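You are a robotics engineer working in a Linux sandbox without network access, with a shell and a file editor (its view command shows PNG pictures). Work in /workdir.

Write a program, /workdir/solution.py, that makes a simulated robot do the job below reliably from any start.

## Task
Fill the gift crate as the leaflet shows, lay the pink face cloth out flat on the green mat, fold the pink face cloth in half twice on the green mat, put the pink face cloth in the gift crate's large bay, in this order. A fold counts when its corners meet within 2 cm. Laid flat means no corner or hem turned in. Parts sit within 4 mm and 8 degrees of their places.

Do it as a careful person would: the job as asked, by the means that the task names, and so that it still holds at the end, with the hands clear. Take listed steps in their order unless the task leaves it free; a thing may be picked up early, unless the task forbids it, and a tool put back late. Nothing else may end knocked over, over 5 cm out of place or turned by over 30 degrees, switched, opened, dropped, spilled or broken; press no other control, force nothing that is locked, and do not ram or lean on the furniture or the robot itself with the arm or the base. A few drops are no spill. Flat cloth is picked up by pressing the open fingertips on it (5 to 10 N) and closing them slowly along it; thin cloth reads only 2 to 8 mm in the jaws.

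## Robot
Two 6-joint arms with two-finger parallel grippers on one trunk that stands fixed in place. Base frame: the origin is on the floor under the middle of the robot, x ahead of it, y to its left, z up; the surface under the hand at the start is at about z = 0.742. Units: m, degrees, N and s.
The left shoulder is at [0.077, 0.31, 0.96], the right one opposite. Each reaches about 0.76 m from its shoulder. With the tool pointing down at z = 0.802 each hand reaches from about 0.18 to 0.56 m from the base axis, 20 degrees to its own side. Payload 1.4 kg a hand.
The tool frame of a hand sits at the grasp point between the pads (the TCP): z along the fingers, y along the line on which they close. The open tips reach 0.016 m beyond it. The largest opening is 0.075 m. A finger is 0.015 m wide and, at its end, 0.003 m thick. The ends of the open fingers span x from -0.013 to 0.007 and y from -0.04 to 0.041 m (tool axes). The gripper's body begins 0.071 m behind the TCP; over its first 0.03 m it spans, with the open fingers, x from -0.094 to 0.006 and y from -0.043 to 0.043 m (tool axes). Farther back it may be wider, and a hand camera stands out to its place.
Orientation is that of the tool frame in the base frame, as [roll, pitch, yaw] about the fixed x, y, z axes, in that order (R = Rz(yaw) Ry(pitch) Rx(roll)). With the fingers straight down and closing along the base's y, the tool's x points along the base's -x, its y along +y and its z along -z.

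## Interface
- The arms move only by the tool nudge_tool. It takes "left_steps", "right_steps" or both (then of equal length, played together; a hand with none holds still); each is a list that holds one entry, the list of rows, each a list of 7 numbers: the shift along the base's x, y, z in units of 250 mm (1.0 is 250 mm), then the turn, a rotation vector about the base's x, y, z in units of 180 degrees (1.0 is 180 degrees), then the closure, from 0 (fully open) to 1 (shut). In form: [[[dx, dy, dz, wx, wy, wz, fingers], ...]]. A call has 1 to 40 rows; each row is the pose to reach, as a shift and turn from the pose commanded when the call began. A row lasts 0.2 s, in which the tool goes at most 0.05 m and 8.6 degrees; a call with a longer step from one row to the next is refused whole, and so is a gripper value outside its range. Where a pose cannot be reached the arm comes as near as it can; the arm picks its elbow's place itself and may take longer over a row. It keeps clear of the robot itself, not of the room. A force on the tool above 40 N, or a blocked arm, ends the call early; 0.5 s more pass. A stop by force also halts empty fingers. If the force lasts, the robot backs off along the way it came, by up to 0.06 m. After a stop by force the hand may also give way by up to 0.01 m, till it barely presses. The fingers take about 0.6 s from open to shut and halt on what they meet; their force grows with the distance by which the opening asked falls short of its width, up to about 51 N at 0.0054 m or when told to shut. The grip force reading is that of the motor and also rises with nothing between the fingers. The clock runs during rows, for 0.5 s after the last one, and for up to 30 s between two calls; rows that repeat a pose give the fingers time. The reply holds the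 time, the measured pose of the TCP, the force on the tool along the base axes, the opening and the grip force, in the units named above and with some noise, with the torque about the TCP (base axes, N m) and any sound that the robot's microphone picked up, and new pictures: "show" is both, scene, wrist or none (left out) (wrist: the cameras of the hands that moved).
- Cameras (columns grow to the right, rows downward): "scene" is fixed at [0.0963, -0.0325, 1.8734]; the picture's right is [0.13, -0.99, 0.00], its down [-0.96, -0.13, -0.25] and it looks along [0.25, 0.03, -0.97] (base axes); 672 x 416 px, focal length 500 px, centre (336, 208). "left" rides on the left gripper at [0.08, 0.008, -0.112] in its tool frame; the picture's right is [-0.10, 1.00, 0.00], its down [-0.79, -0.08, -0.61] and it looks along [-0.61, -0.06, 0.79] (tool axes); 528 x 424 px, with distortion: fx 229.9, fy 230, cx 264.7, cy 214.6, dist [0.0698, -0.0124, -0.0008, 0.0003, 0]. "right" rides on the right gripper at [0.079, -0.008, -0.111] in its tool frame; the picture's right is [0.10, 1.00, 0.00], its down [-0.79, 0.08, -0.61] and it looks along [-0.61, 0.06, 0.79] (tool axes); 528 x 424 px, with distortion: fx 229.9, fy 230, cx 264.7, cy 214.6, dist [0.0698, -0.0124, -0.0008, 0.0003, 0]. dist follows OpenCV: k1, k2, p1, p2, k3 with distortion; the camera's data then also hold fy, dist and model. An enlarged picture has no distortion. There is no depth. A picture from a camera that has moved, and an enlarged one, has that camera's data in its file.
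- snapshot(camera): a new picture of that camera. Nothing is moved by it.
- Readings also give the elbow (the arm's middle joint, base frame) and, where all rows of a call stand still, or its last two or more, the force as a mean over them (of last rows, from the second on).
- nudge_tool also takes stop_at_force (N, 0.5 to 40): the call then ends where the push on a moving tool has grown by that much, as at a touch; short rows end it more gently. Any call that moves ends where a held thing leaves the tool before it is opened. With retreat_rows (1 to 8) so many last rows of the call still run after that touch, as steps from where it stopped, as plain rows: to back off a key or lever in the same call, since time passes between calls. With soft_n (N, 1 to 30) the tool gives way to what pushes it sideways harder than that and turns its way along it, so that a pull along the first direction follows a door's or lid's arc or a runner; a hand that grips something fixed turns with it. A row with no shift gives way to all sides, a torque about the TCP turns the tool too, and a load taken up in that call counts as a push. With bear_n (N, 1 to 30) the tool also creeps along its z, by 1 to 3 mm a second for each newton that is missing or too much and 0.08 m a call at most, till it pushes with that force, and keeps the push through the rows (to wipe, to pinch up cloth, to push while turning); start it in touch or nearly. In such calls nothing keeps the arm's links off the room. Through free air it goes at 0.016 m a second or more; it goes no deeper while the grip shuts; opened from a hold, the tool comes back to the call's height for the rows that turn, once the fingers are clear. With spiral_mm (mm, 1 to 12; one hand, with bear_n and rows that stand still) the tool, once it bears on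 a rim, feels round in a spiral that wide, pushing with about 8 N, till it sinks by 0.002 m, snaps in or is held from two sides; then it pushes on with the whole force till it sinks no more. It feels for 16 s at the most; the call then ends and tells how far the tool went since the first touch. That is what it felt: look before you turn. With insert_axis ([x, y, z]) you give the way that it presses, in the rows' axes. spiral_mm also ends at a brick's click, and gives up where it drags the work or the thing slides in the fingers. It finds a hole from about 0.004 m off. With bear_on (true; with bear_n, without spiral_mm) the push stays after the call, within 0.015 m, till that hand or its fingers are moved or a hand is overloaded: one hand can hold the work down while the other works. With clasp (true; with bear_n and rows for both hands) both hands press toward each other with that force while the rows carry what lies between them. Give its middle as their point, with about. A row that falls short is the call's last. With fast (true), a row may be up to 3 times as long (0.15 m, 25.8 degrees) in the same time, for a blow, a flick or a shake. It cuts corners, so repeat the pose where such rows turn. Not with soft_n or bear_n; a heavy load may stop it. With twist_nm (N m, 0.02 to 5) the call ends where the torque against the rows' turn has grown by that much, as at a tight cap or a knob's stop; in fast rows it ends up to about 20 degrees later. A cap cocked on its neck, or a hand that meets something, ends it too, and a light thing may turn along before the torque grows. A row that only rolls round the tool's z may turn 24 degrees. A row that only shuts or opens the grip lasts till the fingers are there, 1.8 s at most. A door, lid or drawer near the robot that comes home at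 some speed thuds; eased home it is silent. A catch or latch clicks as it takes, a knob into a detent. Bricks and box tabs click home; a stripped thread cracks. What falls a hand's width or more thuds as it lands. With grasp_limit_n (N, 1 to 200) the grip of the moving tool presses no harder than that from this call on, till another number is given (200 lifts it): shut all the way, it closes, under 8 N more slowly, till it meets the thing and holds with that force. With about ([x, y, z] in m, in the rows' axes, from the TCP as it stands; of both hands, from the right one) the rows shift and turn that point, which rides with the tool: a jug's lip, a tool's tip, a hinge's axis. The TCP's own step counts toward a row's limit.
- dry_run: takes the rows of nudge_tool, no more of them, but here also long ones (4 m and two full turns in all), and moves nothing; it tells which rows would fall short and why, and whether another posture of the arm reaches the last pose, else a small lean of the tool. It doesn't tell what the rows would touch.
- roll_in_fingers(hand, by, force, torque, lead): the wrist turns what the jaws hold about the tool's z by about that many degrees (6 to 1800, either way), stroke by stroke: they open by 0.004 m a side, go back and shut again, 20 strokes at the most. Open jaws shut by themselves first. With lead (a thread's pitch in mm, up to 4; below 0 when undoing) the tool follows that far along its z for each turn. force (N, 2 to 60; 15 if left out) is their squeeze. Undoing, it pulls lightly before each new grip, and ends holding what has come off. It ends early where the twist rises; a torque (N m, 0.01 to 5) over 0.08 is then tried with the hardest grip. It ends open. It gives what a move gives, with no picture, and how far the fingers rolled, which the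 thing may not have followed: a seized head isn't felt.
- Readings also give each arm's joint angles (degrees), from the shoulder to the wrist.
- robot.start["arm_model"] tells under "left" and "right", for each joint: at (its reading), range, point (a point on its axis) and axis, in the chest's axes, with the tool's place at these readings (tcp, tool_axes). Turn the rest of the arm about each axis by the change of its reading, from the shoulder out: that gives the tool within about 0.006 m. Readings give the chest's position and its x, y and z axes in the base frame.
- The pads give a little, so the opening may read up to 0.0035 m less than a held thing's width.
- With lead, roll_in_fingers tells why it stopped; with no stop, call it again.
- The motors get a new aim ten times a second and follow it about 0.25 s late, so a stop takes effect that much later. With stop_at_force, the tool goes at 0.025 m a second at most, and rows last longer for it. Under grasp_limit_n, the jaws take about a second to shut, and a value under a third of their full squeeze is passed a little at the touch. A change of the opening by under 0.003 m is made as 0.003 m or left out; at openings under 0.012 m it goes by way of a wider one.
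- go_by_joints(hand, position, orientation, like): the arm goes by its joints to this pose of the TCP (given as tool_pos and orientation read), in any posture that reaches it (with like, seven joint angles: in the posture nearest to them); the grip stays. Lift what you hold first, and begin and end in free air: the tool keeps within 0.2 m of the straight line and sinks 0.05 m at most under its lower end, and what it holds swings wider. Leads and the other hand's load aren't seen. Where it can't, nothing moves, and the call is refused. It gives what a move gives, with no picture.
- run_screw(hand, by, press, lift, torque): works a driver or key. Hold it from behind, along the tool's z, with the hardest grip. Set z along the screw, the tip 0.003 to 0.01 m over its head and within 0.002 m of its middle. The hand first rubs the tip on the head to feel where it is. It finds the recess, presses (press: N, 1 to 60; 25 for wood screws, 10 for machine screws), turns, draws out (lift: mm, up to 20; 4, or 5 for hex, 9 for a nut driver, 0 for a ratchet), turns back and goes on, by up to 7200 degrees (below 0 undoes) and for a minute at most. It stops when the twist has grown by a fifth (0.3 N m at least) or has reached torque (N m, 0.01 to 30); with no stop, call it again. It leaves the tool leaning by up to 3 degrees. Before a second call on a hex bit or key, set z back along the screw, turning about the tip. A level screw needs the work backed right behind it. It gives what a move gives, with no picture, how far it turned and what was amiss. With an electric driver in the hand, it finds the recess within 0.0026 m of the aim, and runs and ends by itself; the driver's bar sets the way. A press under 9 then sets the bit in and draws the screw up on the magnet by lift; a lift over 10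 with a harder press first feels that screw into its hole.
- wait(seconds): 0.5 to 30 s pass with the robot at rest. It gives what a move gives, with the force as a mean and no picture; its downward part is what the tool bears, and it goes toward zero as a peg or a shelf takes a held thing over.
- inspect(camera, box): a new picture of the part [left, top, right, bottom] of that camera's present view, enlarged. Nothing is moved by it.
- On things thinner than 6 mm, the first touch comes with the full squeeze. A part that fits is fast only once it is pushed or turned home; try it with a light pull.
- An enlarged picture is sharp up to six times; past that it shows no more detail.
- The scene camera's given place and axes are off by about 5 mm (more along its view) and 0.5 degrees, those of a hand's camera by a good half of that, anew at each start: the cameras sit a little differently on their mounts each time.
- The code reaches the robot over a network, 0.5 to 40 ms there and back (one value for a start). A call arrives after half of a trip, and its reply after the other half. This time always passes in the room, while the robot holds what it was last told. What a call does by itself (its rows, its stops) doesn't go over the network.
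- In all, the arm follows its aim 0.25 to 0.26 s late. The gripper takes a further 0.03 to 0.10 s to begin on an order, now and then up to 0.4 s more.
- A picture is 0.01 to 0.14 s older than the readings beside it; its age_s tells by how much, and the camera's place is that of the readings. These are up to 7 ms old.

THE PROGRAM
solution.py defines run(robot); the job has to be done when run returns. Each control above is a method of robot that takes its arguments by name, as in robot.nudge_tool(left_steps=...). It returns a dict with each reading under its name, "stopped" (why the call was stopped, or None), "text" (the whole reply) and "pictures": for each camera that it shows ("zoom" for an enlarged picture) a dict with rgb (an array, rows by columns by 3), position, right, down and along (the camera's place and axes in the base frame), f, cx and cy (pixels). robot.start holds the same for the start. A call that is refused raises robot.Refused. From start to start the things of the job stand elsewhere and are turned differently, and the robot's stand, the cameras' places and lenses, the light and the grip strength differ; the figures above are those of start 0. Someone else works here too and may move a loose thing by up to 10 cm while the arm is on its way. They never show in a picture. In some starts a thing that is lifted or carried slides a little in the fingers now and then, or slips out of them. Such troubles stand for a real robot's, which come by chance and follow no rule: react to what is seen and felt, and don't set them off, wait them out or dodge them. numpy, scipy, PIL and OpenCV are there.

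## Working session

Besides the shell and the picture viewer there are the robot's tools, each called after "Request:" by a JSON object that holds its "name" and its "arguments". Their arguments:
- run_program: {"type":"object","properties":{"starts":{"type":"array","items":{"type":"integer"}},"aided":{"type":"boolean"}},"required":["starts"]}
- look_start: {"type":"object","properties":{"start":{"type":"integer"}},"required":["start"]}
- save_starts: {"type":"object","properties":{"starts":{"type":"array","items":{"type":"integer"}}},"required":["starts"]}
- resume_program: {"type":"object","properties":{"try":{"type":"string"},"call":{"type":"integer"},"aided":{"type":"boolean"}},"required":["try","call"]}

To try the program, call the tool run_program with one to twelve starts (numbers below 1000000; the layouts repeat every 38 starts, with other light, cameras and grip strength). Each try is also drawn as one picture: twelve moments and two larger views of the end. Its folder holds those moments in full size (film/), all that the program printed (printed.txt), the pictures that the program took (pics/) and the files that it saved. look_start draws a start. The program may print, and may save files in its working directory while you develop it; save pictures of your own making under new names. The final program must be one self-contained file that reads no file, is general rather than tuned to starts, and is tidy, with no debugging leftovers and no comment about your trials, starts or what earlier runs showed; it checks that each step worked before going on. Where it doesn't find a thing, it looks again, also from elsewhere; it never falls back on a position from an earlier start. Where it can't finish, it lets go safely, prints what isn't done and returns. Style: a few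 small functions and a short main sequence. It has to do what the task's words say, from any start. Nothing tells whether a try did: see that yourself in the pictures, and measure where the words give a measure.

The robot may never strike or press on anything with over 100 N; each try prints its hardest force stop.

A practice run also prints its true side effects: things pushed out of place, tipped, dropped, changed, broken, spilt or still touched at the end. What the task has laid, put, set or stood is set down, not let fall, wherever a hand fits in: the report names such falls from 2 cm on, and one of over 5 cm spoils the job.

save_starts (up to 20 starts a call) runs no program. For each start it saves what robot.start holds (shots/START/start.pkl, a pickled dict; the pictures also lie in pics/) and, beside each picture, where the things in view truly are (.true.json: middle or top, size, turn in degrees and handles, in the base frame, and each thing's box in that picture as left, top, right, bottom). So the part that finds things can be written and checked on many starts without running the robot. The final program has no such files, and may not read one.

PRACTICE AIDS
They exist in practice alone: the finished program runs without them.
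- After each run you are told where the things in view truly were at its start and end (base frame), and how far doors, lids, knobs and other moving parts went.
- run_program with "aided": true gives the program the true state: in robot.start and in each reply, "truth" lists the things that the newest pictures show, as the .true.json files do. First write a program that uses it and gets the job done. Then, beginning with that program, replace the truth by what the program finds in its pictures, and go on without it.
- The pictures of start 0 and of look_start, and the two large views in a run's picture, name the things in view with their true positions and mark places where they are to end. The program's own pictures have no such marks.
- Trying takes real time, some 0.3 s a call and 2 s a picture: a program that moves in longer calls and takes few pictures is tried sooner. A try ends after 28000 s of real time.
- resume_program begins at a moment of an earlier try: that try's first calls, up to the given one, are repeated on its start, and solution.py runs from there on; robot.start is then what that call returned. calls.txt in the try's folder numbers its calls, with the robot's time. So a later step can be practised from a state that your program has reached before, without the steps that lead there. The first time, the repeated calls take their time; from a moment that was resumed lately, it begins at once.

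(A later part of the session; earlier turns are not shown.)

Request:
{"name": "run_program", "arguments": {"starts": [1,3,10,12,13,17,33,35,21,25,28,32], "aided": true}}

```text
start 1: the program ran to its end; ended at 452 s after 299 calls; force stops 0; side effects: none; picture: runs/040_start1/film.png
truly, at the start (base frame, m): soap dish middle [0.284, 0.406, 0.751], turned 164.0 degrees; round soap middle [0.631, 0.337, 0.752], turned 53.0 degrees; bath oil vial middle [0.45, 0.37, 0.776], turned 106.0 degrees; salt jar middle [0.522, 0.416, 0.773], turned -43.0 degrees; pink face cloth middle [0.4, 0.176, 0.764], its own corners [[0.397, 0.252, 0.748], [0.355, 0.16, 0.745], [0.445, 0.049, 0.745], [0.462, 0.257, 0.747]], 32% lying open; green mat top [0.383, 0.125, 0.742], turned 90.0 degrees; gift crate's large bay top [0.402, -0.2, 0.745], turned 90.0 degrees; pink cap middle [0.344, 0.509, 0.753], turned -90.0 degrees; yellow cap middle [0.303, 0.509, 0.753], turned -90.0 degrees; green cap middle [0.262, 0.509, 0.753], turned -90.0 degrees; gift crate middle [0.358, -0.2, 0.756], turned -90.0 degrees; display sign middle [0.458, 0.55, 0.78], turned -90.0 degrees; green cap middle [0.344, 0.55, 0.753], turned -90.0 degrees; yellow cap middle [0.303, 0.55, 0.753], turned -90.0 degrees; cap tray middle [0.303, 0.55, 0.744], turned -90.0 degrees; pink cap middle [0.262, 0.55, 0.753], turned -90.0 degrees
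truly, at the end (base frame, m): soap dish middle [0.264, -0.156, 0.773], turned 90.0 degrees; round soap middle [0.631, 0.337, 0.752], turned 53.0 degrees; bath oil vial middle [0.45, 0.37, 0.776], turned 106.0 degrees; salt jar middle [0.522, 0.416, 0.773], turned -43.0 degrees; pink face cloth middle [0.4, 0.176, 0.764], its own corners [[0.397, 0.252, 0.748], [0.355, 0.16, 0.745], [0.445, 0.049, 0.745], [0.462, 0.257, 0.747]], 32% lying open; green mat top [0.383, 0.125, 0.742], turned 90.0 degrees; gift crate's large bay top [0.402, -0.201, 0.745], turned 90.0 degrees; pink cap middle [0.262, 0.55, 0.753], turned -90.0 degrees; green cap middle [0.262, 0.509, 0.753], turned -90.0 degrees; yellow cap middle [0.262, 0.591, 0.753], turned -90.0 degrees; yellow cap middle [0.303, 0.55, 0.753], turned -90.0 degrees; brown soap box left front ear middle [0.271, -0.509, 0.741], turned to 0.0 degrees (shut 90.0, open 0.0); yellow cap middle [0.303, 0.509, 0.753], turned -90.0 degrees; green cap middle [0.303, 0.591, 0.753], turned -90.0 degrees; brown soap box inner wall middle [0.227, -0.62, 0.741], turned to 0.0 degrees (shut 90.0, open 0.0); brown soap box wall top middle [0.25, -0.62, 0.741], turned to 0.0 degrees (shut 90.0, open 0.0)
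truly, parts that move: brown soap box left front ear turns from 90 (shut) to 0 (open) degrees: 0 at the start, 0 to 0 on the way, 0 at the end; brown soap box wall top turns from 90 (shut) to 0 (open) degrees: 0 at the start, 0 to 0 on the way, 0 at the end; brown soap box inner wall turns from 90 (shut) to 0 (open) degrees: 0 at the start, 0 to 0 on the way, 0 at the end; brown soap box front wall turns from 90 (shut) to 0 (open) degrees: -0 at the start, -0 to -0 on the way, -0 at the end; brown soap box left side turns from 90 (shut) to 0 (open) degrees: 0 at the start, 0 to 0 on the way, 0 at the end; brown soap box right front ear turns from 90 (shut) to 0 (open) degrees: 0 at the start, 0 to 0 on the way, 0 at the end; brown soap box left back ear turns from 90 (shut) to 0 (open) degrees: 0 at the start, 0 to 0 on the way, 0 at the end; brown soap box back wall turns from 90 (shut) to 0 (open) degrees: -0 at the start, -0 to -0 on the way, -0 at the end
TROUBLE the soap dish is out of reach
seated 0 clock 452.1

start 3: the program ran to its end; ended at 699 s after 475 calls; force stops 0; side effects: none; picture: runs/040_start3/film.png
truly, at the start (base frame, m): soap dish middle [0.263, 0.154, 0.751], turned -5.0 degrees; round soap middle [0.446, 0.151, 0.752], turned 48.0 degrees; bath oil vial middle [0.353, 0.114, 0.776], turned -79.0 degrees; salt jar middle [0.586, 0.176, 0.773], turned 41.0 degrees; pink face cloth middle [0.406, -0.139, 0.762], its own corners [[0.391, -0.064, 0.746], [0.354, -0.16, 0.745], [0.461, -0.267, 0.745], [0.47, -0.051, 0.746]], 35% lying open; green mat top [0.383, -0.125, 0.742], turned 90.0 degrees; gift crate's large bay top [0.402, -0.45, 0.745], turned 90.0 degrees; green cap middle [0.303, 0.341, 0.753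], turned -90.0 degrees; yellow cap middle [0.262, 0.341, 0.753], turned -90.0 degrees; pink cap middle [0.344, 0.341, 0.753], turned -90.0 degrees; yellow cap middle [0.303, 0.3, 0.753], turned -90.0 degrees; pink cap middle [0.262, 0.3, 0.753], turned -90.0 degrees; green cap middle [0.344, 0.3, 0.753], turned -90.0 degrees; cap tray middle [0.303, 0.3, 0.744], turned -90.0 degrees; lip balm display middle [0.413, 0.5, 0.782], turned -90.0 degrees; yellow cap middle [0.303, 0.259, 0.753], turned -90.0 degrees
truly, at the end (base frame, m): soap dish middle [0.262, -0.402, 0.769], turned 90.0 degrees; round soap middle [0.263, -0.402, 0.793], turned 176.0 degrees; bath oil vial middle [0.263, -0.469, 0.794], turned -60.0 degrees; salt jar middle [0.263, -0.517, 0.791], turned 142.0 degrees; pink face cloth middle [0.406, -0.139, 0.762], its own corners [[0.391, -0.064, 0.746], [0.354, -0.16, 0.745], [0.461, -0.267, 0.745], [0.47, -0.051, 0.746]], 35% lying open; gift crate's large bay top [0.402, -0.45, 0.745], turned 90.0 degrees; mint lip balm middle [0.322, 0.654, 0.776], turned -40.0 degrees; gift crate middle [0.358, -0.45, 0.756], turned -90.0 degrees; lavender soap middle [0.318, -0.645, 0.752], turned -86.0 degrees; rose lip balm middle [0.368, 0.654, 0.776], turned -40.0 degrees; honey lip balm middle [0.322, 0.7, 0.776], turned -90.0 degrees; lip balm display middle [0.413, 0.5, 0.782], turned -90.0 degrees; honey lip balm middle [0.414, 0.654, 0.776], turned 10.0 degrees; yellow cap middle [0.262, 0.341, 0.753], turned -90.0 degrees; green cap middle [0.303, 0.341, 0.753], turned -90.0 degrees; filling block middle [0.368, 0.7, 0.75], turned -90.0 degrees
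truly, parts that move: brown soap box left front ear turns from 90 (shut) to 0 (open) degrees: 0 at the start, 0 to 0 on the way, 0 at the end; brown soap box left side turns from 90 (shut) to 0 (open) degrees: 0 at the start, 0 to 0 on the way, 0 at the end; brown soap box left back ear turns from 90 (shut) to 0 (open) degrees: 0 at the start, 0 to 0 on the way, 0 at the end
seated 4 clock 698.8

start 10: the program ran to its end; ended at 613 s after 421 calls; force stops 0; side effects: none; picture: runs/040_start10/film.png
truly, at the start (base frame, m): soap dish middle [0.291, 0.248, 0.751], turned 147.0 degrees; round soap middle [0.449, 0.213, 0.752], turned 172.0 degrees; bath oil vial middle [0.478, 0.363, 0.776], turned -42.0 degrees; salt jar middle [0.572, 0.238, 0.773], turned -83.0 degrees; pink face cloth middle [0.353, 0.011, 0.762], its own corners [[0.355, 0.071, 0.746], [0.292, 0.007, 0.745], [0.38, -0.132, 0.745], [0.424, 0.087, 0.749]], 37% lying open; green mat top [0.333, -0.025, 0.742], turned 90.0 degrees; gift crate's large bay top [0.352, -0.35, 0.745], turned 90.0 degrees; green cap middle [0.253, 0.441, 0.753], turned -90.0 degrees; pink cap middle [0.294, 0.442, 0.753], turned -90.0 degrees; yellow cap middle [0.211, 0.441, 0.753], turned -90.0 degrees; yellow cap middle [0.253, 0.4, 0.753], turned -90.0 degrees; green cap middle [0.294, 0.4, 0.753], turned -90.0 degrees; pink cap middle [0.211, 0.4, 0.753], turned -90.0 degrees; cap tray middle [0.253, 0.4, 0.744], turned -90.0 degrees; yellow cap middle [0.253, 0.359, 0.753], turned -90.0 degrees; pink cap middle [0.294, 0.359, 0.753], turned -90.0 degrees
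truly, at the end (base frame, m): soap dish middle [0.229, -0.306, 0.769], turned -89.0 degrees; round soap middle [0.229, -0.304, 0.793], turned 28.0 degrees; bath oil vial middle [0.228, -0.371, 0.794], turned 97.0 degrees; salt jar middle [0.228, -0.419, 0.791], turned 7.0 degrees; pink face cloth middle [0.357, 0.009, 0.759], its own corners [[0.359, 0.065, 0.745], [0.291, 0.008, 0.745], [0.378, -0.135, 0.745], [0.425, 0.088, 0.749]], 39% lying open; green mat top [0.333, -0.025, 0.742], turned 90.0 degrees; gift crate's large bay top [0.367, -0.351, 0.745], turned 91.0 degrees; lavender soap middle [0.268, -0.545, 0.752], turned -86.0 degrees; yellow cap middle [0.211, 0.441, 0.753], turned -90.0 degrees; green cap middle [0.253, 0.441, 0.753], turned -90.0 degrees; pink cap middle [0.294, 0.442, 0.753], turned -90.0 degrees; lip balm display middle [0.363, 0.6, 0.782], turned -90.0 degrees; brown soap box left front ear middle [0.222, -0.659, 0.741], turned to 0.0 degrees (shut 90.0, open 0.0); pink cap middle [0.211, 0.4, 0.753], turned -90.0 degrees; charcoal soap middle [0.378, -0.55, 0.752], turned -95.0 degrees; yellow cap middle [0.253, 0.4, 0.753], turned -90.0 degrees
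truly, parts that move: brown soap box left side turns from 90 (shut) to 0 (open) degrees: 0 at the start, 0 to 0 on the way, 0 at the end; brown soap box inner wall turns from 90 (shut) to 0 (open) degrees: 0 at the start, 0 to 0 on the way, 0 at the end; brown soap box left back ear turns from 90 (shut) to 0 (open) degrees: 0 at the start, 0 to 0 on the way, 0 at the end; brown soap box left front ear turns from 90 (shut) to 0 (open) degrees: 0 at the start, 0 to 0 on the way, 0 at the end; brown soap box front wall turns from 90 (shut) to 0 (open) degrees: -0 at the start, -0 to -0 on the way, -0 at the end; brown soap box wall top turns from 90 (shut) to 0 (open) degrees: 0 at the start, 0 to 0 on the way, 0 at the end; brown soap box back wall turns from 90 (shut) to 0 (open) degrees: -0 at the start, -0 to -0 on the way, -0 at the end; brown soap box left lid wing turns from 90 (shut) to 0 (open) degrees: 0 at the start, 0 to 0 on the way, 0 at the end
seated 4 clock 613.1

start 12: the program ran to its end; ended at 650 s after 467 calls; force stops 0; side effects: none; picture: runs/040_start12/film.png
truly, at the start (base frame, m): soap dish middle [0.275, 0.247, 0.751], turned 21.0 degrees; round soap middle [0.651, 0.205, 0.752], turned -38.0 degrees; bath oil vial middle [0.527, 0.211, 0.776], turned 121.0 degrees; salt jar middle [0.371, 0.213, 0.773], turned -171.0 degrees; pink face cloth middle [0.367, 0.005, 0.763], its own corners [[0.371, 0.071, 0.745], [0.311, -0.004, 0.745], [0.387, -0.14, 0.745], [0.417, 0.079, 0.745]], 35% lying open; green mat top [0.383, -0.025, 0.742], turned 90.0 degrees; gift crate's large bay top [0.402, -0.35, 0.745], turned 90.0 degrees; yellow cap middle [0.262, 0.441, 0.753], turned -90.0 degrees; green cap middle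 [0.303, 0.441, 0.753], turned -90.0 degrees; pink cap middle [0.262, 0.4, 0.753], turned -90.0 degrees; yellow cap middle [0.303, 0.4, 0.753], turned -90.0 degrees; pink cap middle [0.344, 0.441, 0.753], turned -90.0 degrees; green cap middle [0.262, 0.359, 0.753], turned -90.0 degrees; green cap middle [0.344, 0.4, 0.753], turned -90.0 degrees; cap tray middle [0.303, 0.4, 0.744], turned -90.0 degrees; yellow cap middle [0.303, 0.359, 0.753], turned -90.0 degrees
truly, at the end (base frame, m): soap dish middle [0.264, -0.303, 0.769], turned -90.0 degrees; round soap middle [0.265, -0.303, 0.793], turned -128.0 degrees; bath oil vial middle [0.262, -0.37, 0.794], turned 27.0 degrees; salt jar middle [0.262, -0.417, 0.791], turned 68.0 degrees; pink face cloth middle [0.367, 0.005, 0.763], its own corners [[0.371, 0.071, 0.745], [0.311, -0.004, 0.745], [0.387, -0.14, 0.745], [0.417, 0.079, 0.745]], 35% lying open; green mat top [0.383, -0.025, 0.742], turned 90.0 degrees; gift crate's large bay top [0.402, -0.35, 0.745], turned 90.0 degrees; lavender soap middle [0.318, -0.545, 0.752], turned -86.0 degrees; yellow cap middle [0.262, 0.441, 0.753], turned -90.0 degrees; green cap middle [0.303, 0.441, 0.753], turned -90.0 degrees; brown soap box left front ear middle [0.271, -0.659, 0.741], turned to 0.0 degrees (shut 90.0, open 0.0); pink cap middle [0.262, 0.4, 0.753], turned -90.0 degrees; yellow cap middle [0.303, 0.4, 0.753], turned -90.0 degrees; pink cap middle [0.344, 0.441, 0.753], turned -90.0 degrees; green cap middle [0.262, 0.359, 0.753], turned -90.0 degrees; cap tray middle [0.303, 0.4, 0.744], turned -90.0 degrees
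truly, parts that move: brown soap box left front ear turns from 90 (shut) to 0 (open) degrees: 0 at the start, 0 to 0 on the way, 0 at the end; brown soap box left side turns from 90 (shut) to 0 (open) degrees: 0 at the start, 0 to 0 on the way, 0 at the end; brown soap box wall top turns from 90 (shut) to 0 (open) degrees: 0 at the start, 0 to 0 on the way, 0 at the end; brown soap box inner wall turns from 90 (shut) to 0 (open) degrees: 0 at the start, 0 to 0 on the way, 0 at the end; brown soap box left back ear turns from 90 (shut) to 0 (open) degrees: 0 at the start, 0 to 0 on the way, 0 at the end; brown soap box back wall turns from 90 (shut) to 0 (open) degrees: -0 at the start, -0 to -0 on the way, -0 at the end; brown soap box left lid wing turns from 90 (shut) to 0 (open) degrees: 0 at the start, 0 to 0 on the way, 0 at the end
seated 4 clock 649.8

start 13: the program ran to its end; ended at 611 s after 427 calls; force stops 0; side effects: none; picture: runs/040_start13/film.png
truly, at the start (base frame, m): soap dish middle [0.196, 0.313, 0.753], turned 130.0 degrees; round soap middle [0.33, 0.342, 0.752], turned 73.0 degrees; bath oil vial middle [0.426, 0.308, 0.776], turned 99.0 degrees; salt jar middle [0.512, 0.381, 0.773], turned 44.0 degrees; pink face cloth middle [0.343, 0.135, 0.763], its own corners [[0.346, 0.21, 0.751], [0.288, 0.128, 0.745], [0.366, 0.0, 0.745], [0.409, 0.211, 0.747]], 34% lying open; green mat top [0.333, 0.075, 0.742], turned 90.0 degrees; gift crate's large bay top [0.352, -0.25, 0.745], turned 90.0 degrees; pink cap middle [0.212, 0.5, 0.753], turned -90.0 degrees; yellow cap middle [0.212, 0.541, 0.753], turned -90.0 degrees; yellow cap middle [0.253, 0.5, 0.753], turned -90.0 degrees; green cap middle [0.253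, 0.541, 0.753], turned -90.0 degrees; green cap middle [0.212, 0.459, 0.753], turned -90.0 degrees; yellow cap middle [0.253, 0.459, 0.753], turned -90.0 degrees; green cap middle [0.294, 0.5, 0.753], turned -90.0 degrees; pink cap middle [0.294, 0.541, 0.753], turned -90.0 degrees; cap tray middle [0.253, 0.5, 0.744], turned -90.0 degrees
truly, at the end (base frame, m): soap dish middle [0.227, -0.203, 0.769], turned -90.0 degrees; round soap middle [0.225, -0.204, 0.793], turned -153.0 degrees; bath oil vial middle [0.226, -0.269, 0.794], turned -82.0 degrees; salt jar middle [0.228, -0.316, 0.791], turned -59.0 degrees; pink face cloth middle [0.344, 0.135, 0.763], its own corners [[0.346, 0.21, 0.75], [0.288, 0.126, 0.746], [0.365, -0.001, 0.745], [0.409, 0.212, 0.747]], 34% lying open; green mat top [0.333, 0.075, 0.742], turned 90.0 degrees; gift crate's large bay top [0.366, -0.249, 0.745], turned 90.0 degrees; yellow cap middle [0.212, 0.541, 0.753], turned -90.0 degrees; green cap middle [0.253, 0.541, 0.753], turned -90.0 degrees; pink cap middle [0.212, 0.5, 0.753], turned -90.0 degrees; yellow cap middle [0.253, 0.5, 0.753], turned -90.0 degrees; pink cap middle [0.294, 0.541, 0.753], turned -90.0 degrees; green cap middle [0.294, 0.5, 0.753], turned -90.0 degrees; green cap middle [0.212, 0.459, 0.753], turned -90.0 degrees; yellow cap middle [0.253, 0.459, 0.753], turned -90.0 degrees; cap tray middle [0.253, 0.5, 0.744], turned -90.0 degrees
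truly, parts that move: brown soap box left side turns from 90 (shut) to 0 (open) degrees: 0 at the start, 0 to 0 on the way, 0 at the end; brown soap box left back ear turns from 90 (shut) to 0 (open) degrees: 0 at the start, 0 to 0 on the way, 0 at the end; brown soap box back wall turns from 90 (shut) to 0 (open) degrees: -0 at the start, -0 to -0 on the way, -0 at the end; brown soap box right side turns from 90 (shut) to 0 (open) degrees: 0 at the start, 0 to 0 on the way, 0 at the end; brown soap box left lid wing turns from 90 (shut) to 0 (open) degrees: 0 at the start, 0 to 0 on the way, 0 at the end; brown soap box lid turns from 90 (shut) to 0 (open) degrees: 0 at the start, 0 to 0 on the way, 0 at the end; brown soap box lid flap turns from 90 (shut) to 0 (open) degrees: 0 at the start, 0 to 0 on the way, 0 at the end; brown soap box right lid wing turns from 90 (shut) to 0 (open) degrees: 0 at the start, 0 to 0 on the way, 0 at the end
seated 4 clock 611.2

start 17: the program ran to its end; ended at 682 s after 462 calls; force stops 0; side effects: none; picture: runs/040_start17/film.png
truly, at the start (base frame, m): soap dish middle [0.352, 0.176, 0.751], turned 83.0 degrees; round soap middle [0.468, 0.21, 0.752], turned -113.0 degrees; bath oil vial middle [0.755, 0.208, 0.776], turned -47.0 degrees; salt jar middle [0.564, 0.199, 0.773], turned -94.0 degrees; pink face cloth middle [0.503, -0.048, 0.763], its own corners [[0.476, 0.022, 0.745], [0.451, -0.079, 0.745], [0.579, -0.167, 0.745], [0.528, 0.049, 0.746]], 35% lying open; green mat top [0.483, -0.075, 0.742], turned 90.0 degrees; gift crate's large bay top [0.502, -0.4, 0.745], turned 90.0 degrees; yellow cap middle [0.362, 0.391, 0.753], turned -90.0 degrees; pink cap middle [0.362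, 0.35, 0.753], turned -90.0 degrees; green cap middle [0.403, 0.391, 0.753], turned -90.0 degrees; green cap middle [0.362, 0.309, 0.753], turned -90.0 degrees; yellow cap middle [0.403, 0.35, 0.753], turned -90.0 degrees; cap tray middle [0.403, 0.35, 0.744], turned -90.0 degrees; pink cap middle [0.444, 0.391, 0.753], turned -90.0 degrees; yellow cap middle [0.403, 0.309, 0.753], turned -90.0 degrees; gift crate middle [0.458, -0.4, 0.756], turned -90.0 degrees
truly, at the end (base frame, m): soap dish middle [0.362, -0.352, 0.769], turned -90.0 degrees; round soap middle [0.362, -0.352, 0.793], turned -143.0 degrees; bath oil vial middle [0.361, -0.418, 0.794], turned 81.0 degrees; salt jar middle [0.361, -0.467, 0.791], turned 68.0 degrees; pink face cloth middle [0.503, -0.048, 0.763], its own corners [[0.476, 0.022, 0.745], [0.451, -0.079, 0.745], [0.579, -0.167, 0.745], [0.528, 0.049, 0.746]], 35% lying open; green mat top [0.483, -0.075, 0.742], turned 90.0 degrees; gift crate's large bay top [0.501, -0.399, 0.745], turned 90.0 degrees; lavender soap middle [0.418, -0.595, 0.752], turned -86.0 degrees; yellow cap middle [0.362, 0.391, 0.753], turned -90.0 degrees; mint lip balm middle [0.422, 0.704, 0.776], turned -40.0 degrees; green cap middle [0.403, 0.391, 0.753], turned -90.0 degrees; gift crate middle [0.457, -0.399, 0.756], turned -90.0 degrees; pink cap middle [0.362, 0.35, 0.753], turned -90.0 degrees; brown soap box left front ear middle [0.371, -0.709, 0.741], turned to 0.0 degrees (shut 90.0, open 0.0); honey lip balm middle [0.422, 0.75, 0.776], turned -90.0 degrees; yellow cap middle [0.403, 0.35, 0.753], turned -90.0 degrees
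truly, parts that move: brown soap box left front ear turns from 90 (shut) to 0 (open) degrees: 0 at the start, 0 to 0 on the way, 0 at the end; brown soap box left side turns from 90 (shut) to 0 (open) degrees: 0 at the start, 0 to 0 on the way, 0 at the end; brown soap box inner wall turns from 90 (shut) to 0 (open) degrees: 0 at the start, 0 to 0 on the way, 0 at the end; brown soap box left back ear turns from 90 (shut) to 0 (open) degrees: 0 at the start, 0 to 0 on the way, 0 at the end
seated 4 clock 681.9

start 33: the program ran to its end; ended at 801 s after 530 calls; force stops 0; side effects: none; picture: runs/040_start33/film.png
truly, at the start (base frame, m): soap dish middle [0.242, -0.017, 0.751], turned 75.0 degrees; round soap middle [0.348, -0.019, 0.752], turned -78.0 degrees; bath oil vial middle [0.686, -0.092, 0.776], turned 169.0 degrees; salt jar middle [0.489, 0.018, 0.773], turned 175.0 degrees; pink face cloth middle [0.404, -0.218, 0.763], its own corners [[0.381, -0.143, 0.751], [0.354, -0.247, 0.745], [0.472, -0.34, 0.745], [0.444, -0.123, 0.747]], 34% lying open; green mat top [0.383, -0.275, 0.742], turned 90.0 degrees; gift crate's large bay top [0.402, -0.6, 0.745], turned 90.0 degrees; lip balm display middle [0.413, 0.35, 0.782], turned -90.0 degrees; mint lip balm middle [0.322, 0.504, 0.776], turned -40.0 degrees; rose lip balm middle [0.368, 0.504, 0.776], turned -40.0 degrees; green cap middle [0.303, 0.191, 0.753], turned -90.0 degrees; pink cap middle [0.344, 0.191, 0.753], turned -90.0 degrees; yellow cap middle [0.262, 0.191, 0.753], turned -90.0 degrees; honey lip balm middle [0.414, 0.504, 0.776], turned 10.0 degrees; honey lip balm middle [0.322, 0.55, 0.776], turned -90.0 degrees; yellow cap middle [0.303, 0.15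, 0.753], turned -90.0 degrees
truly, at the end (base frame, m): soap dish middle [0.263, -0.553, 0.769], turned -90.0 degrees; round soap middle [0.262, -0.553, 0.793], turned 131.0 degrees; bath oil vial middle [0.263, -0.619, 0.794], turned 61.0 degrees; salt jar middle [0.298, -0.035, 0.773], turned -60.0 degrees; pink face cloth middle [0.405, -0.217, 0.762], its own corners [[0.387, -0.144, 0.751], [0.354, -0.247, 0.745], [0.472, -0.34, 0.745], [0.448, -0.119, 0.747]], 36% lying open; green mat top [0.383, -0.275, 0.742], turned 90.0 degrees; gift crate's large bay top [0.402, -0.6, 0.745], turned 90.0 degrees; honey lip balm middle [0.322, 0.55, 0.776], turned -90.0 degrees; mint lip balm middle [0.322, 0.504, 0.776], turned -40.0 degrees; rose lip balm middle [0.368, 0.504, 0.776], turned -40.0 degrees; green cap middle [0.262, 0.109, 0.753], turned -89.0 degrees; yellow cap middle [0.304, 0.11, 0.753], turned -89.0 degrees; honey lip balm middle [0.368, 0.596, 0.776], turned -40.0 degrees; pink cap middle [0.345, 0.11, 0.753], turned -89.0 degrees; filling block middle [0.368, 0.55, 0.75], turned -90.0 degrees; rose lip balm middle [0.414, 0.55, 0.776], turned 10.0 degrees
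EXC TimeoutError('clock') ['run:2229', 'fill_crate:1652', 'move_part:1639', 'search:1194', 'identify:1185', 'look_round:1180', 'look_along:839', 'look:696', 'call:2226']

start 35: the program ran to its end; ended at 622 s after 432 calls; force stops 0; side effects: none; picture: runs/040_start35/film.png
truly, at the start (base frame, m): soap dish middle [0.218, 0.165, 0.753], turned 101.0 degrees; round soap middle [0.328, 0.178, 0.752], turned -138.0 degrees; bath oil vial middle [0.238, 0.246, 0.776], turned -34.0 degrees; salt jar middle [0.619, 0.105, 0.773], turned 94.0 degrees; pink face cloth middle [0.334, -0.07, 0.763], its own corners [[0.318, 0.0, 0.745], [0.282, -0.097, 0.745], [0.399, -0.192, 0.745], [0.375, 0.025, 0.747]], 34% lying open; green mat top [0.333, -0.075, 0.742], turned 90.0 degrees; gift crate's large bay top [0.352, -0.4, 0.745], turned 90.0 degrees; gift crate middle [0.308, -0.4, 0.756], turned -90.0 degrees; yellow cap middle [0.253, 0.309, 0.753], turned -90.0 degrees; pink cap middle [0.294, 0.309, 0.753], turned -90.0 degrees; green cap middle [0.212, 0.309, 0.753], turned -90.0 degrees; yellow cap middle [0.253, 0.35, 0.753], turned -90.0 degrees; green cap middle [0.294, 0.35, 0.753], turned -90.0 degrees; pink cap middle [0.212, 0.35, 0.753], turned -90.0 degrees; cap tray middle [0.253, 0.35, 0.744], turned -90.0 degrees; display sign middle [0.408, 0.35, 0.78], turned -90.0 degrees
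truly, at the end (base frame, m): soap dish middle [0.233, -0.354, 0.769], turned 91.0 degrees; round soap middle [0.235, -0.355, 0.793], turned -41.0 degrees; bath oil vial middle [0.234, -0.421, 0.794], turned -96.0 degrees; salt jar middle [0.234, -0.468, 0.791], turned 174.0 degrees; pink face cloth middle [0.335, -0.07, 0.762], its own corners [[0.318, 0.0, 0.745], [0.282, -0.096, 0.745], [0.398, -0.193, 0.745], [0.375, 0.025, 0.747]], 35% lying open; gift crate's large bay top [0.373, -0.4, 0.745], turned 91.0 degrees; lavender soap middle [0.268, -0.595, 0.752], turned -86.0 degrees; lip balm display middle [0.363, 0.55, 0.782], turned -90.0 degrees; mint lip balm middle [0.272, 0.704, 0.776], turned -40.0 degrees; pink cap middle [0.294, 0.391, 0.753], turned -90.0 degrees; charcoal soap middle [0.378, -0.6, 0.752], turned -95.0 degrees; gift crate middle [0.329, -0.401, 0.756], turned -89.0 degrees; rose lip balm middle [0.318, 0.704, 0.776], turned -40.0 degrees; brown soap box left front ear middle [0.221, -0.709, 0.741], turned to 0.0 degrees (shut 90.0, open 0.0); pink cap middle [0.212, 0.35, 0.753], turned -90.0 degrees; yellow cap middle [0.253, 0.35, 0.753], turned -90.0 degrees
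truly, parts that move: brown soap box left side turns from 90 (shut) to 0 (open) degrees: 0 at the start, 0 to 0 on the way, 0 at the end; brown soap box left back ear turns from 90 (shut) to 0 (open) degrees: 0 at the start, 0 to 0 on the way, 0 at the end; brown soap box left front ear turns from 90 (shut) to 0 (open) degrees: 0 at the start, 0 to 0 on the way, 0 at the end; brown soap box inner wall turns from 90 (shut) to 0 (open) degrees: 0 at the start, 0 to 0 on the way, 0 at the end
seated 4 clock 622.4

start 21: the program ran to its end; ended at 468 s after 348 calls; force stops 0; side effects: none; picture: runs/040_start21/film.png
truly, at the start (base frame, m): soap dish middle [0.247, 0.254, 0.751], turned 11.0 degrees; round soap middle [0.488, 0.189, 0.753], turned -148.0 degrees; bath oil vial middle [0.352, 0.283, 0.776], turned 62.0 degrees; salt jar middle [0.571, 0.205, 0.773], turned -29.0 degrees; pink face cloth middle [0.394, -0.014, 0.763], its own corners [[0.376, 0.065, 0.751], [0.339, -0.039, 0.745], [0.454, -0.139, 0.745], [0.441, 0.078, 0.747]], 35% lying open; green mat top [0.383, -0.025, 0.742], turned 90.0 degrees; gift crate's large bay top [0.402, -0.35, 0.745], turned 90.0 degrees; pink cap middle [0.344, 0.359, 0.753], turned -90.0 degrees; yellow cap middle [0.303, 0.359, 0.753], turned -90.0 degrees; green cap middle [0.262, 0.359, 0.753], turned -90.0 degrees; green cap middle [0.344, 0.4, 0.753], turned -90.0 degrees; yellow cap middle [0.303, 0.4, 0.753], turned -90.0 degrees; display sign middle [0.458, 0.4, 0.78], turned -90.0 degrees; pink cap middle [0.262, 0.4, 0.753], turned -90.0 degrees; cap tray middle [0.303, 0.4, 0.744], turned -90.0 degrees; sign rest middle [0.458, 0.4, 0.749], turned -90.0 degrees
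truly, at the end (base frame, m): soap dish middle [0.264, -0.302, 0.769], turned -90.0 degrees; round soap middle [0.265, -0.303, 0.793], turned 135.0 degrees; bath oil vial middle [0.263, -0.369, 0.794], turned -135.0 degrees; salt jar middle [0.262, -0.417, 0.791], turned 145.0 degrees; pink face cloth middle [0.394, -0.014, 0.763], its own corners [[0.376, 0.065, 0.751], [0.339, -0.039, 0.745], [0.454, -0.139, 0.745], [0.441, 0.078, 0.747]], 35% lying open; green mat top [0.383, -0.025, 0.742], turned 90.0 degrees; gift crate's large bay top [0.402, -0.35, 0.745], turned 90.0 degrees; lavender soap middle [0.318, -0.545, 0.752], turned -86.0 degrees; yellow cap middle [0.262, 0.441, 0.753], turned -90.0 degrees; green cap middle [0.303, 0.441, 0.753], turned -90.0 degrees; pink cap middle [0.262, 0.4, 0.753], turned -90.0 degrees; brown soap box left front ear middle [0.271, -0.659, 0.741], turned to 0.0 degrees (shut 90.0, open 0.0); pink cap middle [0.344, 0.441, 0.753], turned -90.0 degrees; yellow cap middle [0.303, 0.4, 0.753], turned -90.0 degrees; cap tray middle [0.303, 0.4, 0.744], turned -90.0 degrees; green cap middle [0.262, 0.359, 0.753], turned -90.0 degrees
truly, parts that move: brown soap box left side turns from 90 (shut) to 0 (open) degrees: 0 at the start, 0 to 0 on the way, 0 at the end; brown soap box front wall turns from 90 (shut) to 0 (open) degrees: -0 at the start, -0 to -0 on the way, -0 at the end; brown soap box left front ear turns from 90 (shut) to 0 (open) degrees: 0 at the start, 0 to 0 on the way, 0 at the end; brown soap box inner wall turns from 90 (shut) to 0 (open) degrees: 0 at the start, 0 to 0 on the way, 0 at the end; brown soap box wall top turns from 90 (shut) to 0 (open) degrees: 0 at the start, 0 to 0 on the way, 0 at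 the end; brown soap box left back ear turns from 90 (shut) to 0 (open) degrees: 0 at the start, 0 to 0 on the way, 0 at the end
seated 4 clock 467.6

start 25: the program ran to its end; ended at 302 s after 199 calls; force stops 0; side effects: gift oil on the floor; picture: runs/040_start25/film.png
truly, at the start (base frame, m): soap dish middle [0.243, 0.306, 0.751], turned 34.0 degrees; round soap middle [0.397, 0.268, 0.752], turned 66.0 degrees; bath oil vial middle [0.492, 0.307, 0.776], turned -39.0 degrees; salt jar middle [0.609, 0.268, 0.773], turned -72.0 degrees; pink face cloth middle [0.446, 0.053, 0.763], its own corners [[0.45, 0.123, 0.745], [0.389, 0.04, 0.745], [0.477, -0.079, 0.745], [0.525, 0.123, 0.746]], 33% lying open; green mat top [0.383, 0.025, 0.742], turned 90.0 degrees; gift crate's large bay top [0.402, -0.3, 0.745], turned 90.0 degrees; yellow cap middle [0.303, 0.409, 0.753], turned -90.0 degrees; pink cap middle [0.344, 0.409, 0.753], turned -90.0 degrees; green cap middle [0.262, 0.409, 0.753], turned -90.0 degrees; yellow cap middle [0.303, 0.45, 0.753], turned -90.0 degrees; green cap middle [0.344, 0.45, 0.753], turned -90.0 degrees; pink cap middle [0.262, 0.45, 0.753], turned -90.0 degrees; cap tray middle [0.303, 0.45, 0.744], turned -90.0 degrees; display sign middle [0.458, 0.45, 0.78], turned -90.0 degrees; green cap middle [0.303, 0.491, 0.753], turned -90.0 degrees
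truly, at the end (base frame, m): soap dish middle [0.264, -0.254, 0.769], turned 90.0 degrees; round soap middle [0.264, -0.255, 0.793], turned -2.0 degrees; bath oil vial middle [0.332, -0.326, 0.012], turned 54.0 degrees; salt jar middle [0.609, 0.268, 0.773], turned -72.0 degrees; pink face cloth middle [0.446, 0.053, 0.763], its own corners [[0.45, 0.123, 0.745], [0.389, 0.04, 0.745], [0.477, -0.079, 0.745], [0.525, 0.123, 0.746]], 33% lying open; green mat top [0.383, 0.025, 0.742], turned 90.0 degrees; gift crate's large bay top [0.402, -0.3, 0.745], turned 90.0 degrees; yellow cap middle [0.262, 0.491, 0.753], turned -90.0 degrees; pink cap middle [0.262, 0.45, 0.753], turned -90.0 degrees; green cap middle [0.303, 0.491, 0.753], turned -90.0 degrees; brown soap box left front ear middle [0.271, -0.609, 0.741], turned to 0.0 degrees (shut 90.0, open 0.0); yellow cap middle [0.303, 0.45, 0.753], turned -90.0 degrees; lavender soap middle [0.318, -0.495, 0.752], turned -86.0 degrees; green cap middle [0.262, 0.409, 0.753], turned -90.0 degrees; pink cap middle [0.344, 0.491, 0.753], turned -90.0 degrees; cap tray middle [0.303, 0.45, 0.744], turned -90.0 degrees
truly, parts that move: brown soap box left side turns from 90 (shut) to 0 (open) degrees: 0 at the start, 0 to 0 on the way, 0 at the end; brown soap box left back ear turns from 90 (shut) to 0 (open) degrees: 0 at the start, 0 to 0 on the way, 0 at the end; brown soap box left front ear turns from 90 (shut) to 0 (open) degrees: 0 at the start, 0 to 0 on the way, 0 at the end; brown soap box back wall turns from 90 (shut) to 0 (open) degrees: -0 at the start, -0 to -0 on the way, -0 at the end; brown soap box inner wall turns from 90 (shut) to 0 (open) degrees: 0 at the start, 0 to 0 on the way, 0 at the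 end; brown soap box front wall turns from 90 (shut) to 0 (open) degrees: -0 at the start, -0 to -0 on the way, -0 at the end; brown soap box left lid wing turns from 90 (shut) to 0 (open) degrees: 0 at the start, 0 to 0 on the way, 0 at the end; brown soap box lid turns from 90 (shut) to 0 (open) degrees: 0 at the start, 0 to 0 on the way, 0 at the end
EXC ZeroDivisionError('float division by zero') ['run:2229', 'fill_crate:1652', 'move_part:1639', 'search:1194', 'identify:1186', 'colour_spots:1022', 'coloured:967']

start 28: the program ran to its end; ended at 799 s after 550 calls; force stops 0; side effects: none; picture: runs/040_start28/film.png
truly, at the start (base frame, m): soap dish middle [0.309, 0.297, 0.751], turned -71.0 degrees; round soap middle [0.499, 0.3, 0.752], turned 80.0 degrees; bath oil vial middle [0.74, 0.271, 0.776], turned -161.0 degrees; salt jar middle [0.395, 0.308, 0.773], turned 19.0 degrees; pink face cloth middle [0.428, 0.072, 0.763], its own corners [[0.406, 0.141, 0.746], [0.382, 0.041, 0.745], [0.505, -0.041, 0.745], [0.477, 0.166, 0.746]], 34% lying open; green mat top [0.433, 0.025, 0.742], turned 90.0 degrees; gift crate's large bay top [0.452, -0.3, 0.745], turned 90.0 degrees; yellow cap middle [0.311, 0.492, 0.753], turned -90.0 degrees; pink cap middle [0.311, 0.45, 0.753], turned -90.0 degrees; green cap middle [0.311, 0.409, 0.753], turned -90.0 degrees; green cap middle [0.353, 0.492, 0.753], turned -90.0 degrees; yellow cap middle [0.353, 0.45, 0.753], turned -90.0 degrees; yellow cap middle [0.353, 0.409, 0.753], turned -90.0 degrees; cap tray middle [0.353, 0.45, 0.744], turned -90.0 degrees; pink cap middle [0.394, 0.492, 0.753], turned -90.0 degrees; green cap middle [0.394, 0.45, 0.753], turned -90.0 degrees
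truly, at the end (base frame, m): soap dish middle [0.313, -0.254, 0.769], turned 90.0 degrees; round soap middle [0.313, -0.255, 0.793], turned 90.0 degrees; bath oil vial middle [0.312, -0.319, 0.794], turned 121.0 degrees; salt jar middle [0.313, -0.367, 0.791], turned 17.0 degrees; pink face cloth middle [0.428, 0.072, 0.763], its own corners [[0.405, 0.141, 0.746], [0.382, 0.041, 0.745], [0.505, -0.041, 0.745], [0.478, 0.167, 0.746]], 34% lying open; green mat top [0.433, 0.025, 0.742], turned 90.0 degrees; gift crate's large bay top [0.452, -0.299, 0.745], turned 90.0 degrees; yellow cap middle [0.311, 0.492, 0.753], turned -90.0 degrees; pink cap middle [0.311, 0.45, 0.753], turned -90.0 degrees; green cap middle [0.353, 0.492, 0.753], turned -90.0 degrees; yellow cap middle [0.353, 0.45, 0.753], turned -90.0 degrees; green cap middle [0.311, 0.409, 0.753], turned -90.0 degrees; brown soap box left front ear middle [0.322, -0.609, 0.741], turned to 0.0 degrees (shut 90.0, open 0.0); pink cap middle [0.394, 0.492, 0.753], turned -90.0 degrees; lavender soap middle [0.368, -0.495, 0.752], turned -86.0 degrees; cap tray middle [0.353, 0.45, 0.744], turned -90.0 degrees
truly, parts that move: brown soap box left front ear turns from 90 (shut) to 0 (open) degrees: 0 at the start, 0 to 0 on the way, 0 at the end; brown soap box inner wall turns from 90 (shut) to 0 (open) degrees: 0 at the start, 0 to 0 on the way, 0 at the end; brown soap box wall top turns from 90 (shut) to 0 (open) degrees: 0 at the start, 0 to 0 on the way, 0 at the end; brown soap box left side turns from 90 (shut) to 0 (open) degrees: 0 at the start, 0 to 0 on the way, 0 at the end; brown soap box front wall turns from 90 (shut) to 0 (open) degrees: -0 at the start, -0 to -0 on the way, -0 at the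 end; brown soap box left back ear turns from 90 (shut) to 0 (open) degrees: 0 at the start, 0 to 0 on the way, 0 at the end; brown soap box left lid wing turns from 90 (shut) to 0 (open) degrees: 0 at the start, 0 to 0 on the way, 0 at the end; brown soap box back wall turns from 90 (shut) to 0 (open) degrees: -0 at the start, -0 to -0 on the way, -0 at the end
seated 4 clock 798.7

start 32: the program ran to its end; ended at 627 s after 425 calls; force stops 0; side effects: none; picture: runs/040_start32/film.png
truly, at the start (base frame, m): soap dish middle [0.303, 0.209, 0.753], turned 100.0 degrees; round soap middle [0.448, 0.275, 0.752], turned -6.0 degrees; bath oil vial middle [0.677, 0.182, 0.776], turned 178.0 degrees; salt jar middle [0.751, 0.176, 0.773], turned -46.0 degrees; pink face cloth middle [0.46, -0.051, 0.762], its own corners [[0.451, 0.027, 0.749], [0.407, -0.066, 0.745], [0.498, -0.183, 0.745], [0.533, 0.026, 0.746]], 34% lying open; green mat top [0.433, -0.025, 0.742], turned 90.0 degrees; gift crate's large bay top [0.452, -0.35, 0.745], turned 90.0 degrees; yellow cap middle [0.311, 0.442, 0.753], turned -90.0 degrees; pink cap middle [0.311, 0.4, 0.753], turned -90.0 degrees; green cap middle [0.353, 0.442, 0.753], turned -90.0 degrees; yellow cap middle [0.353, 0.4, 0.753], turned -90.0 degrees; green cap middle [0.311, 0.359, 0.753], turned -90.0 degrees; cap tray middle [0.353, 0.4, 0.744], turned -90.0 degrees; pink cap middle [0.394, 0.442, 0.753], turned -90.0 degrees; yellow cap middle [0.353, 0.359, 0.753], turned -90.0 degrees; green cap middle [0.394, 0.4, 0.753], turned -90.0 degrees
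truly, at the end (base frame, m): soap dish middle [0.313, -0.302, 0.769], turned -90.0 degrees; round soap middle [0.313, -0.302, 0.793], turned 63.0 degrees; bath oil vial middle [0.313, -0.369, 0.794], turned -162.0 degrees; salt jar middle [0.312, -0.416, 0.791], turned 21.0 degrees; pink face cloth middle [0.46, -0.051, 0.762], its own corners [[0.451, 0.027, 0.749], [0.407, -0.066, 0.745], [0.498, -0.183, 0.745], [0.533, 0.026, 0.746]], 34% lying open; green mat top [0.433, -0.025, 0.742], turned 90.0 degrees; gift crate's large bay top [0.452, -0.35, 0.745], turned 90.0 degrees; yellow cap middle [0.311, 0.442, 0.753], turned -90.0 degrees; lavender soap middle [0.368, -0.545, 0.752], turned -86.0 degrees; green cap middle [0.353, 0.442, 0.753], turned -90.0 degrees; pink cap middle [0.311, 0.4, 0.753], turned -90.0 degrees; brown soap box left front ear middle [0.322, -0.659, 0.741], turned to 0.0 degrees (shut 90.0, open 0.0); yellow cap middle [0.353, 0.4, 0.753], turned -90.0 degrees; pink cap middle [0.394, 0.442, 0.753], turned -90.0 degrees; green cap middle [0.311, 0.359, 0.753], turned -90.0 degrees; cap tray middle [0.353, 0.4, 0.744], turned -90.0 degrees
truly, parts that move: brown soap box left front ear turns from 90 (shut) to 0 (open) degrees: 0 at the start, 0 to 0 on the way, 0 at the end; brown soap box left side turns from 90 (shut) to 0 (open) degrees: 0 at the start, 0 to 0 on the way, 0 at the end; brown soap box inner wall turns from 90 (shut) to 0 (open) degrees: 0 at the start, 0 to 0 on the way, 0 at the end; brown soap box wall top turns from 90 (shut) to 0 (open) degrees: 0 at the start, 0 to 0 on the way, 0 at the end; brown soap box front wall turns from 90 (shut) to 0 (open) degrees: -0 at the start, -0 to -0 on the way, -0 at the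 end; brown soap box left back ear turns from 90 (shut) to 0 (open) degrees: 0 at the start, 0 to 0 on the way, 0 at the end
seated 4 clock 626.5
```

```bash
cd /workdir && ls && wc -l src/*.py dev/*.py && cat mk.sh && cat tmp/L && cat tmp/S
```

```text
__pycache__
dev
mk.sh
pics
runs
shots
solution.py
src
src_1100
start0
tmp
   105 src/a_geometry.py
   223 src/b_view.py
   169 src/c_arm.py
   344 src/d_rig.py
   269 src/e_things.py
   121 src/f_bench.py
   423 src/g_parts.py
   152 src/h_cloth.py
   278 src/i_fold.py
    60 dev/base.py
    10 dev/c1.py
    14 dev/c2.py
    31 dev/c3.py
    19 dev/c4.py
    45 dev/cl.py
    24 dev/d1.py
   124 dev/dbg.py
    19 dev/e1.py
     3 dev/e10.py
    16 dev/e11.py
    12 dev/e12.py
    29 dev/e13.py
    16 dev/e14.py
    20 dev/e2.py
    13 dev/e3.py
    12 dev/e4.py
    10 dev/e5.py
    15 dev/e6.py
    21 dev/e7.py
    17 dev/e8.py
    17 dev/e9.py
    37 dev/kin.py
    23 dev/lab.py
     6 dev/p1.py
    10 dev/x1.py
    15 dev/x2.py
    15 dev/x3.py
    22 dev/x6.py
    14 dev/x7.py
  2773 total
#!/bin/bash
cd /workdir; cat src/*.py > solution.py; for f in "$@"; do cat dev/$f.py >> solution.py; done; python3 -m py_compile solution.py && python3 tmp/lint.py solution.py && echo built
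#!/bin/bash
# usage: L run_start [grep pattern] [max lines]
d=$(ls -d /workdir/runs/*_start$1|tail -1); grep -E "${2:-.}" $d/log.txt | head -${3:-60} | cut -c1-${4:-150}
#!/usr/bin/env python3
import sys,glob,re
for d in sorted(glob.glob(f'/workdir/runs/{sys.argv[1]}_start*')):
    print('==',d.split('start')[1]); line=''
    for l in open(d+'/log.txt'):
        if m:=re.search(r'^ *(\d+) +\d+ CLOTH ([\d.]+) *(FLAT)?.*open [\d.]+ top [\d.]+ (.*)',l):
            o=re.sub(r' c1\[.*?\]','',m[4]); a=float(m[2])
            line+=f' @{m[1]} A{a:.2f}'+(' FLAT' if m[3] else ''); off=o
        elif m:=re.search(r'STACK (\d) \S+ spread (\d+) true (\d+)',l): line+=f' s{m[2]}/{m[3]}'
        elif m:=re.search(r'^STAGE (-?\d)',l):
            line+=f' S{m[1]}'
            if int(m[1])>=2 or ' s' in line[-14:]: print(line,off); line=''
            else: line+=';'
        elif l.startswith(' shut'): line+=' g'+'/'.join(re.findall(r'gap([\d.]+)',l))
        elif 'TEXT' in l and 'left the tool' not in l: line+=' !'+(re.search(r'meet the (\w+)|can.t take|force',l) or ['?'])[0].split()[-1]
        elif 'TUNE' in l: line+=' '+'='.join(l.split()[1:])
        elif 'scoop' in l: line+=' sc'+l.split()[-1]
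        elif 'film shake' in l: line+='~'
        elif 'moved' in l: line+=' MOVED'
    print(line)
```

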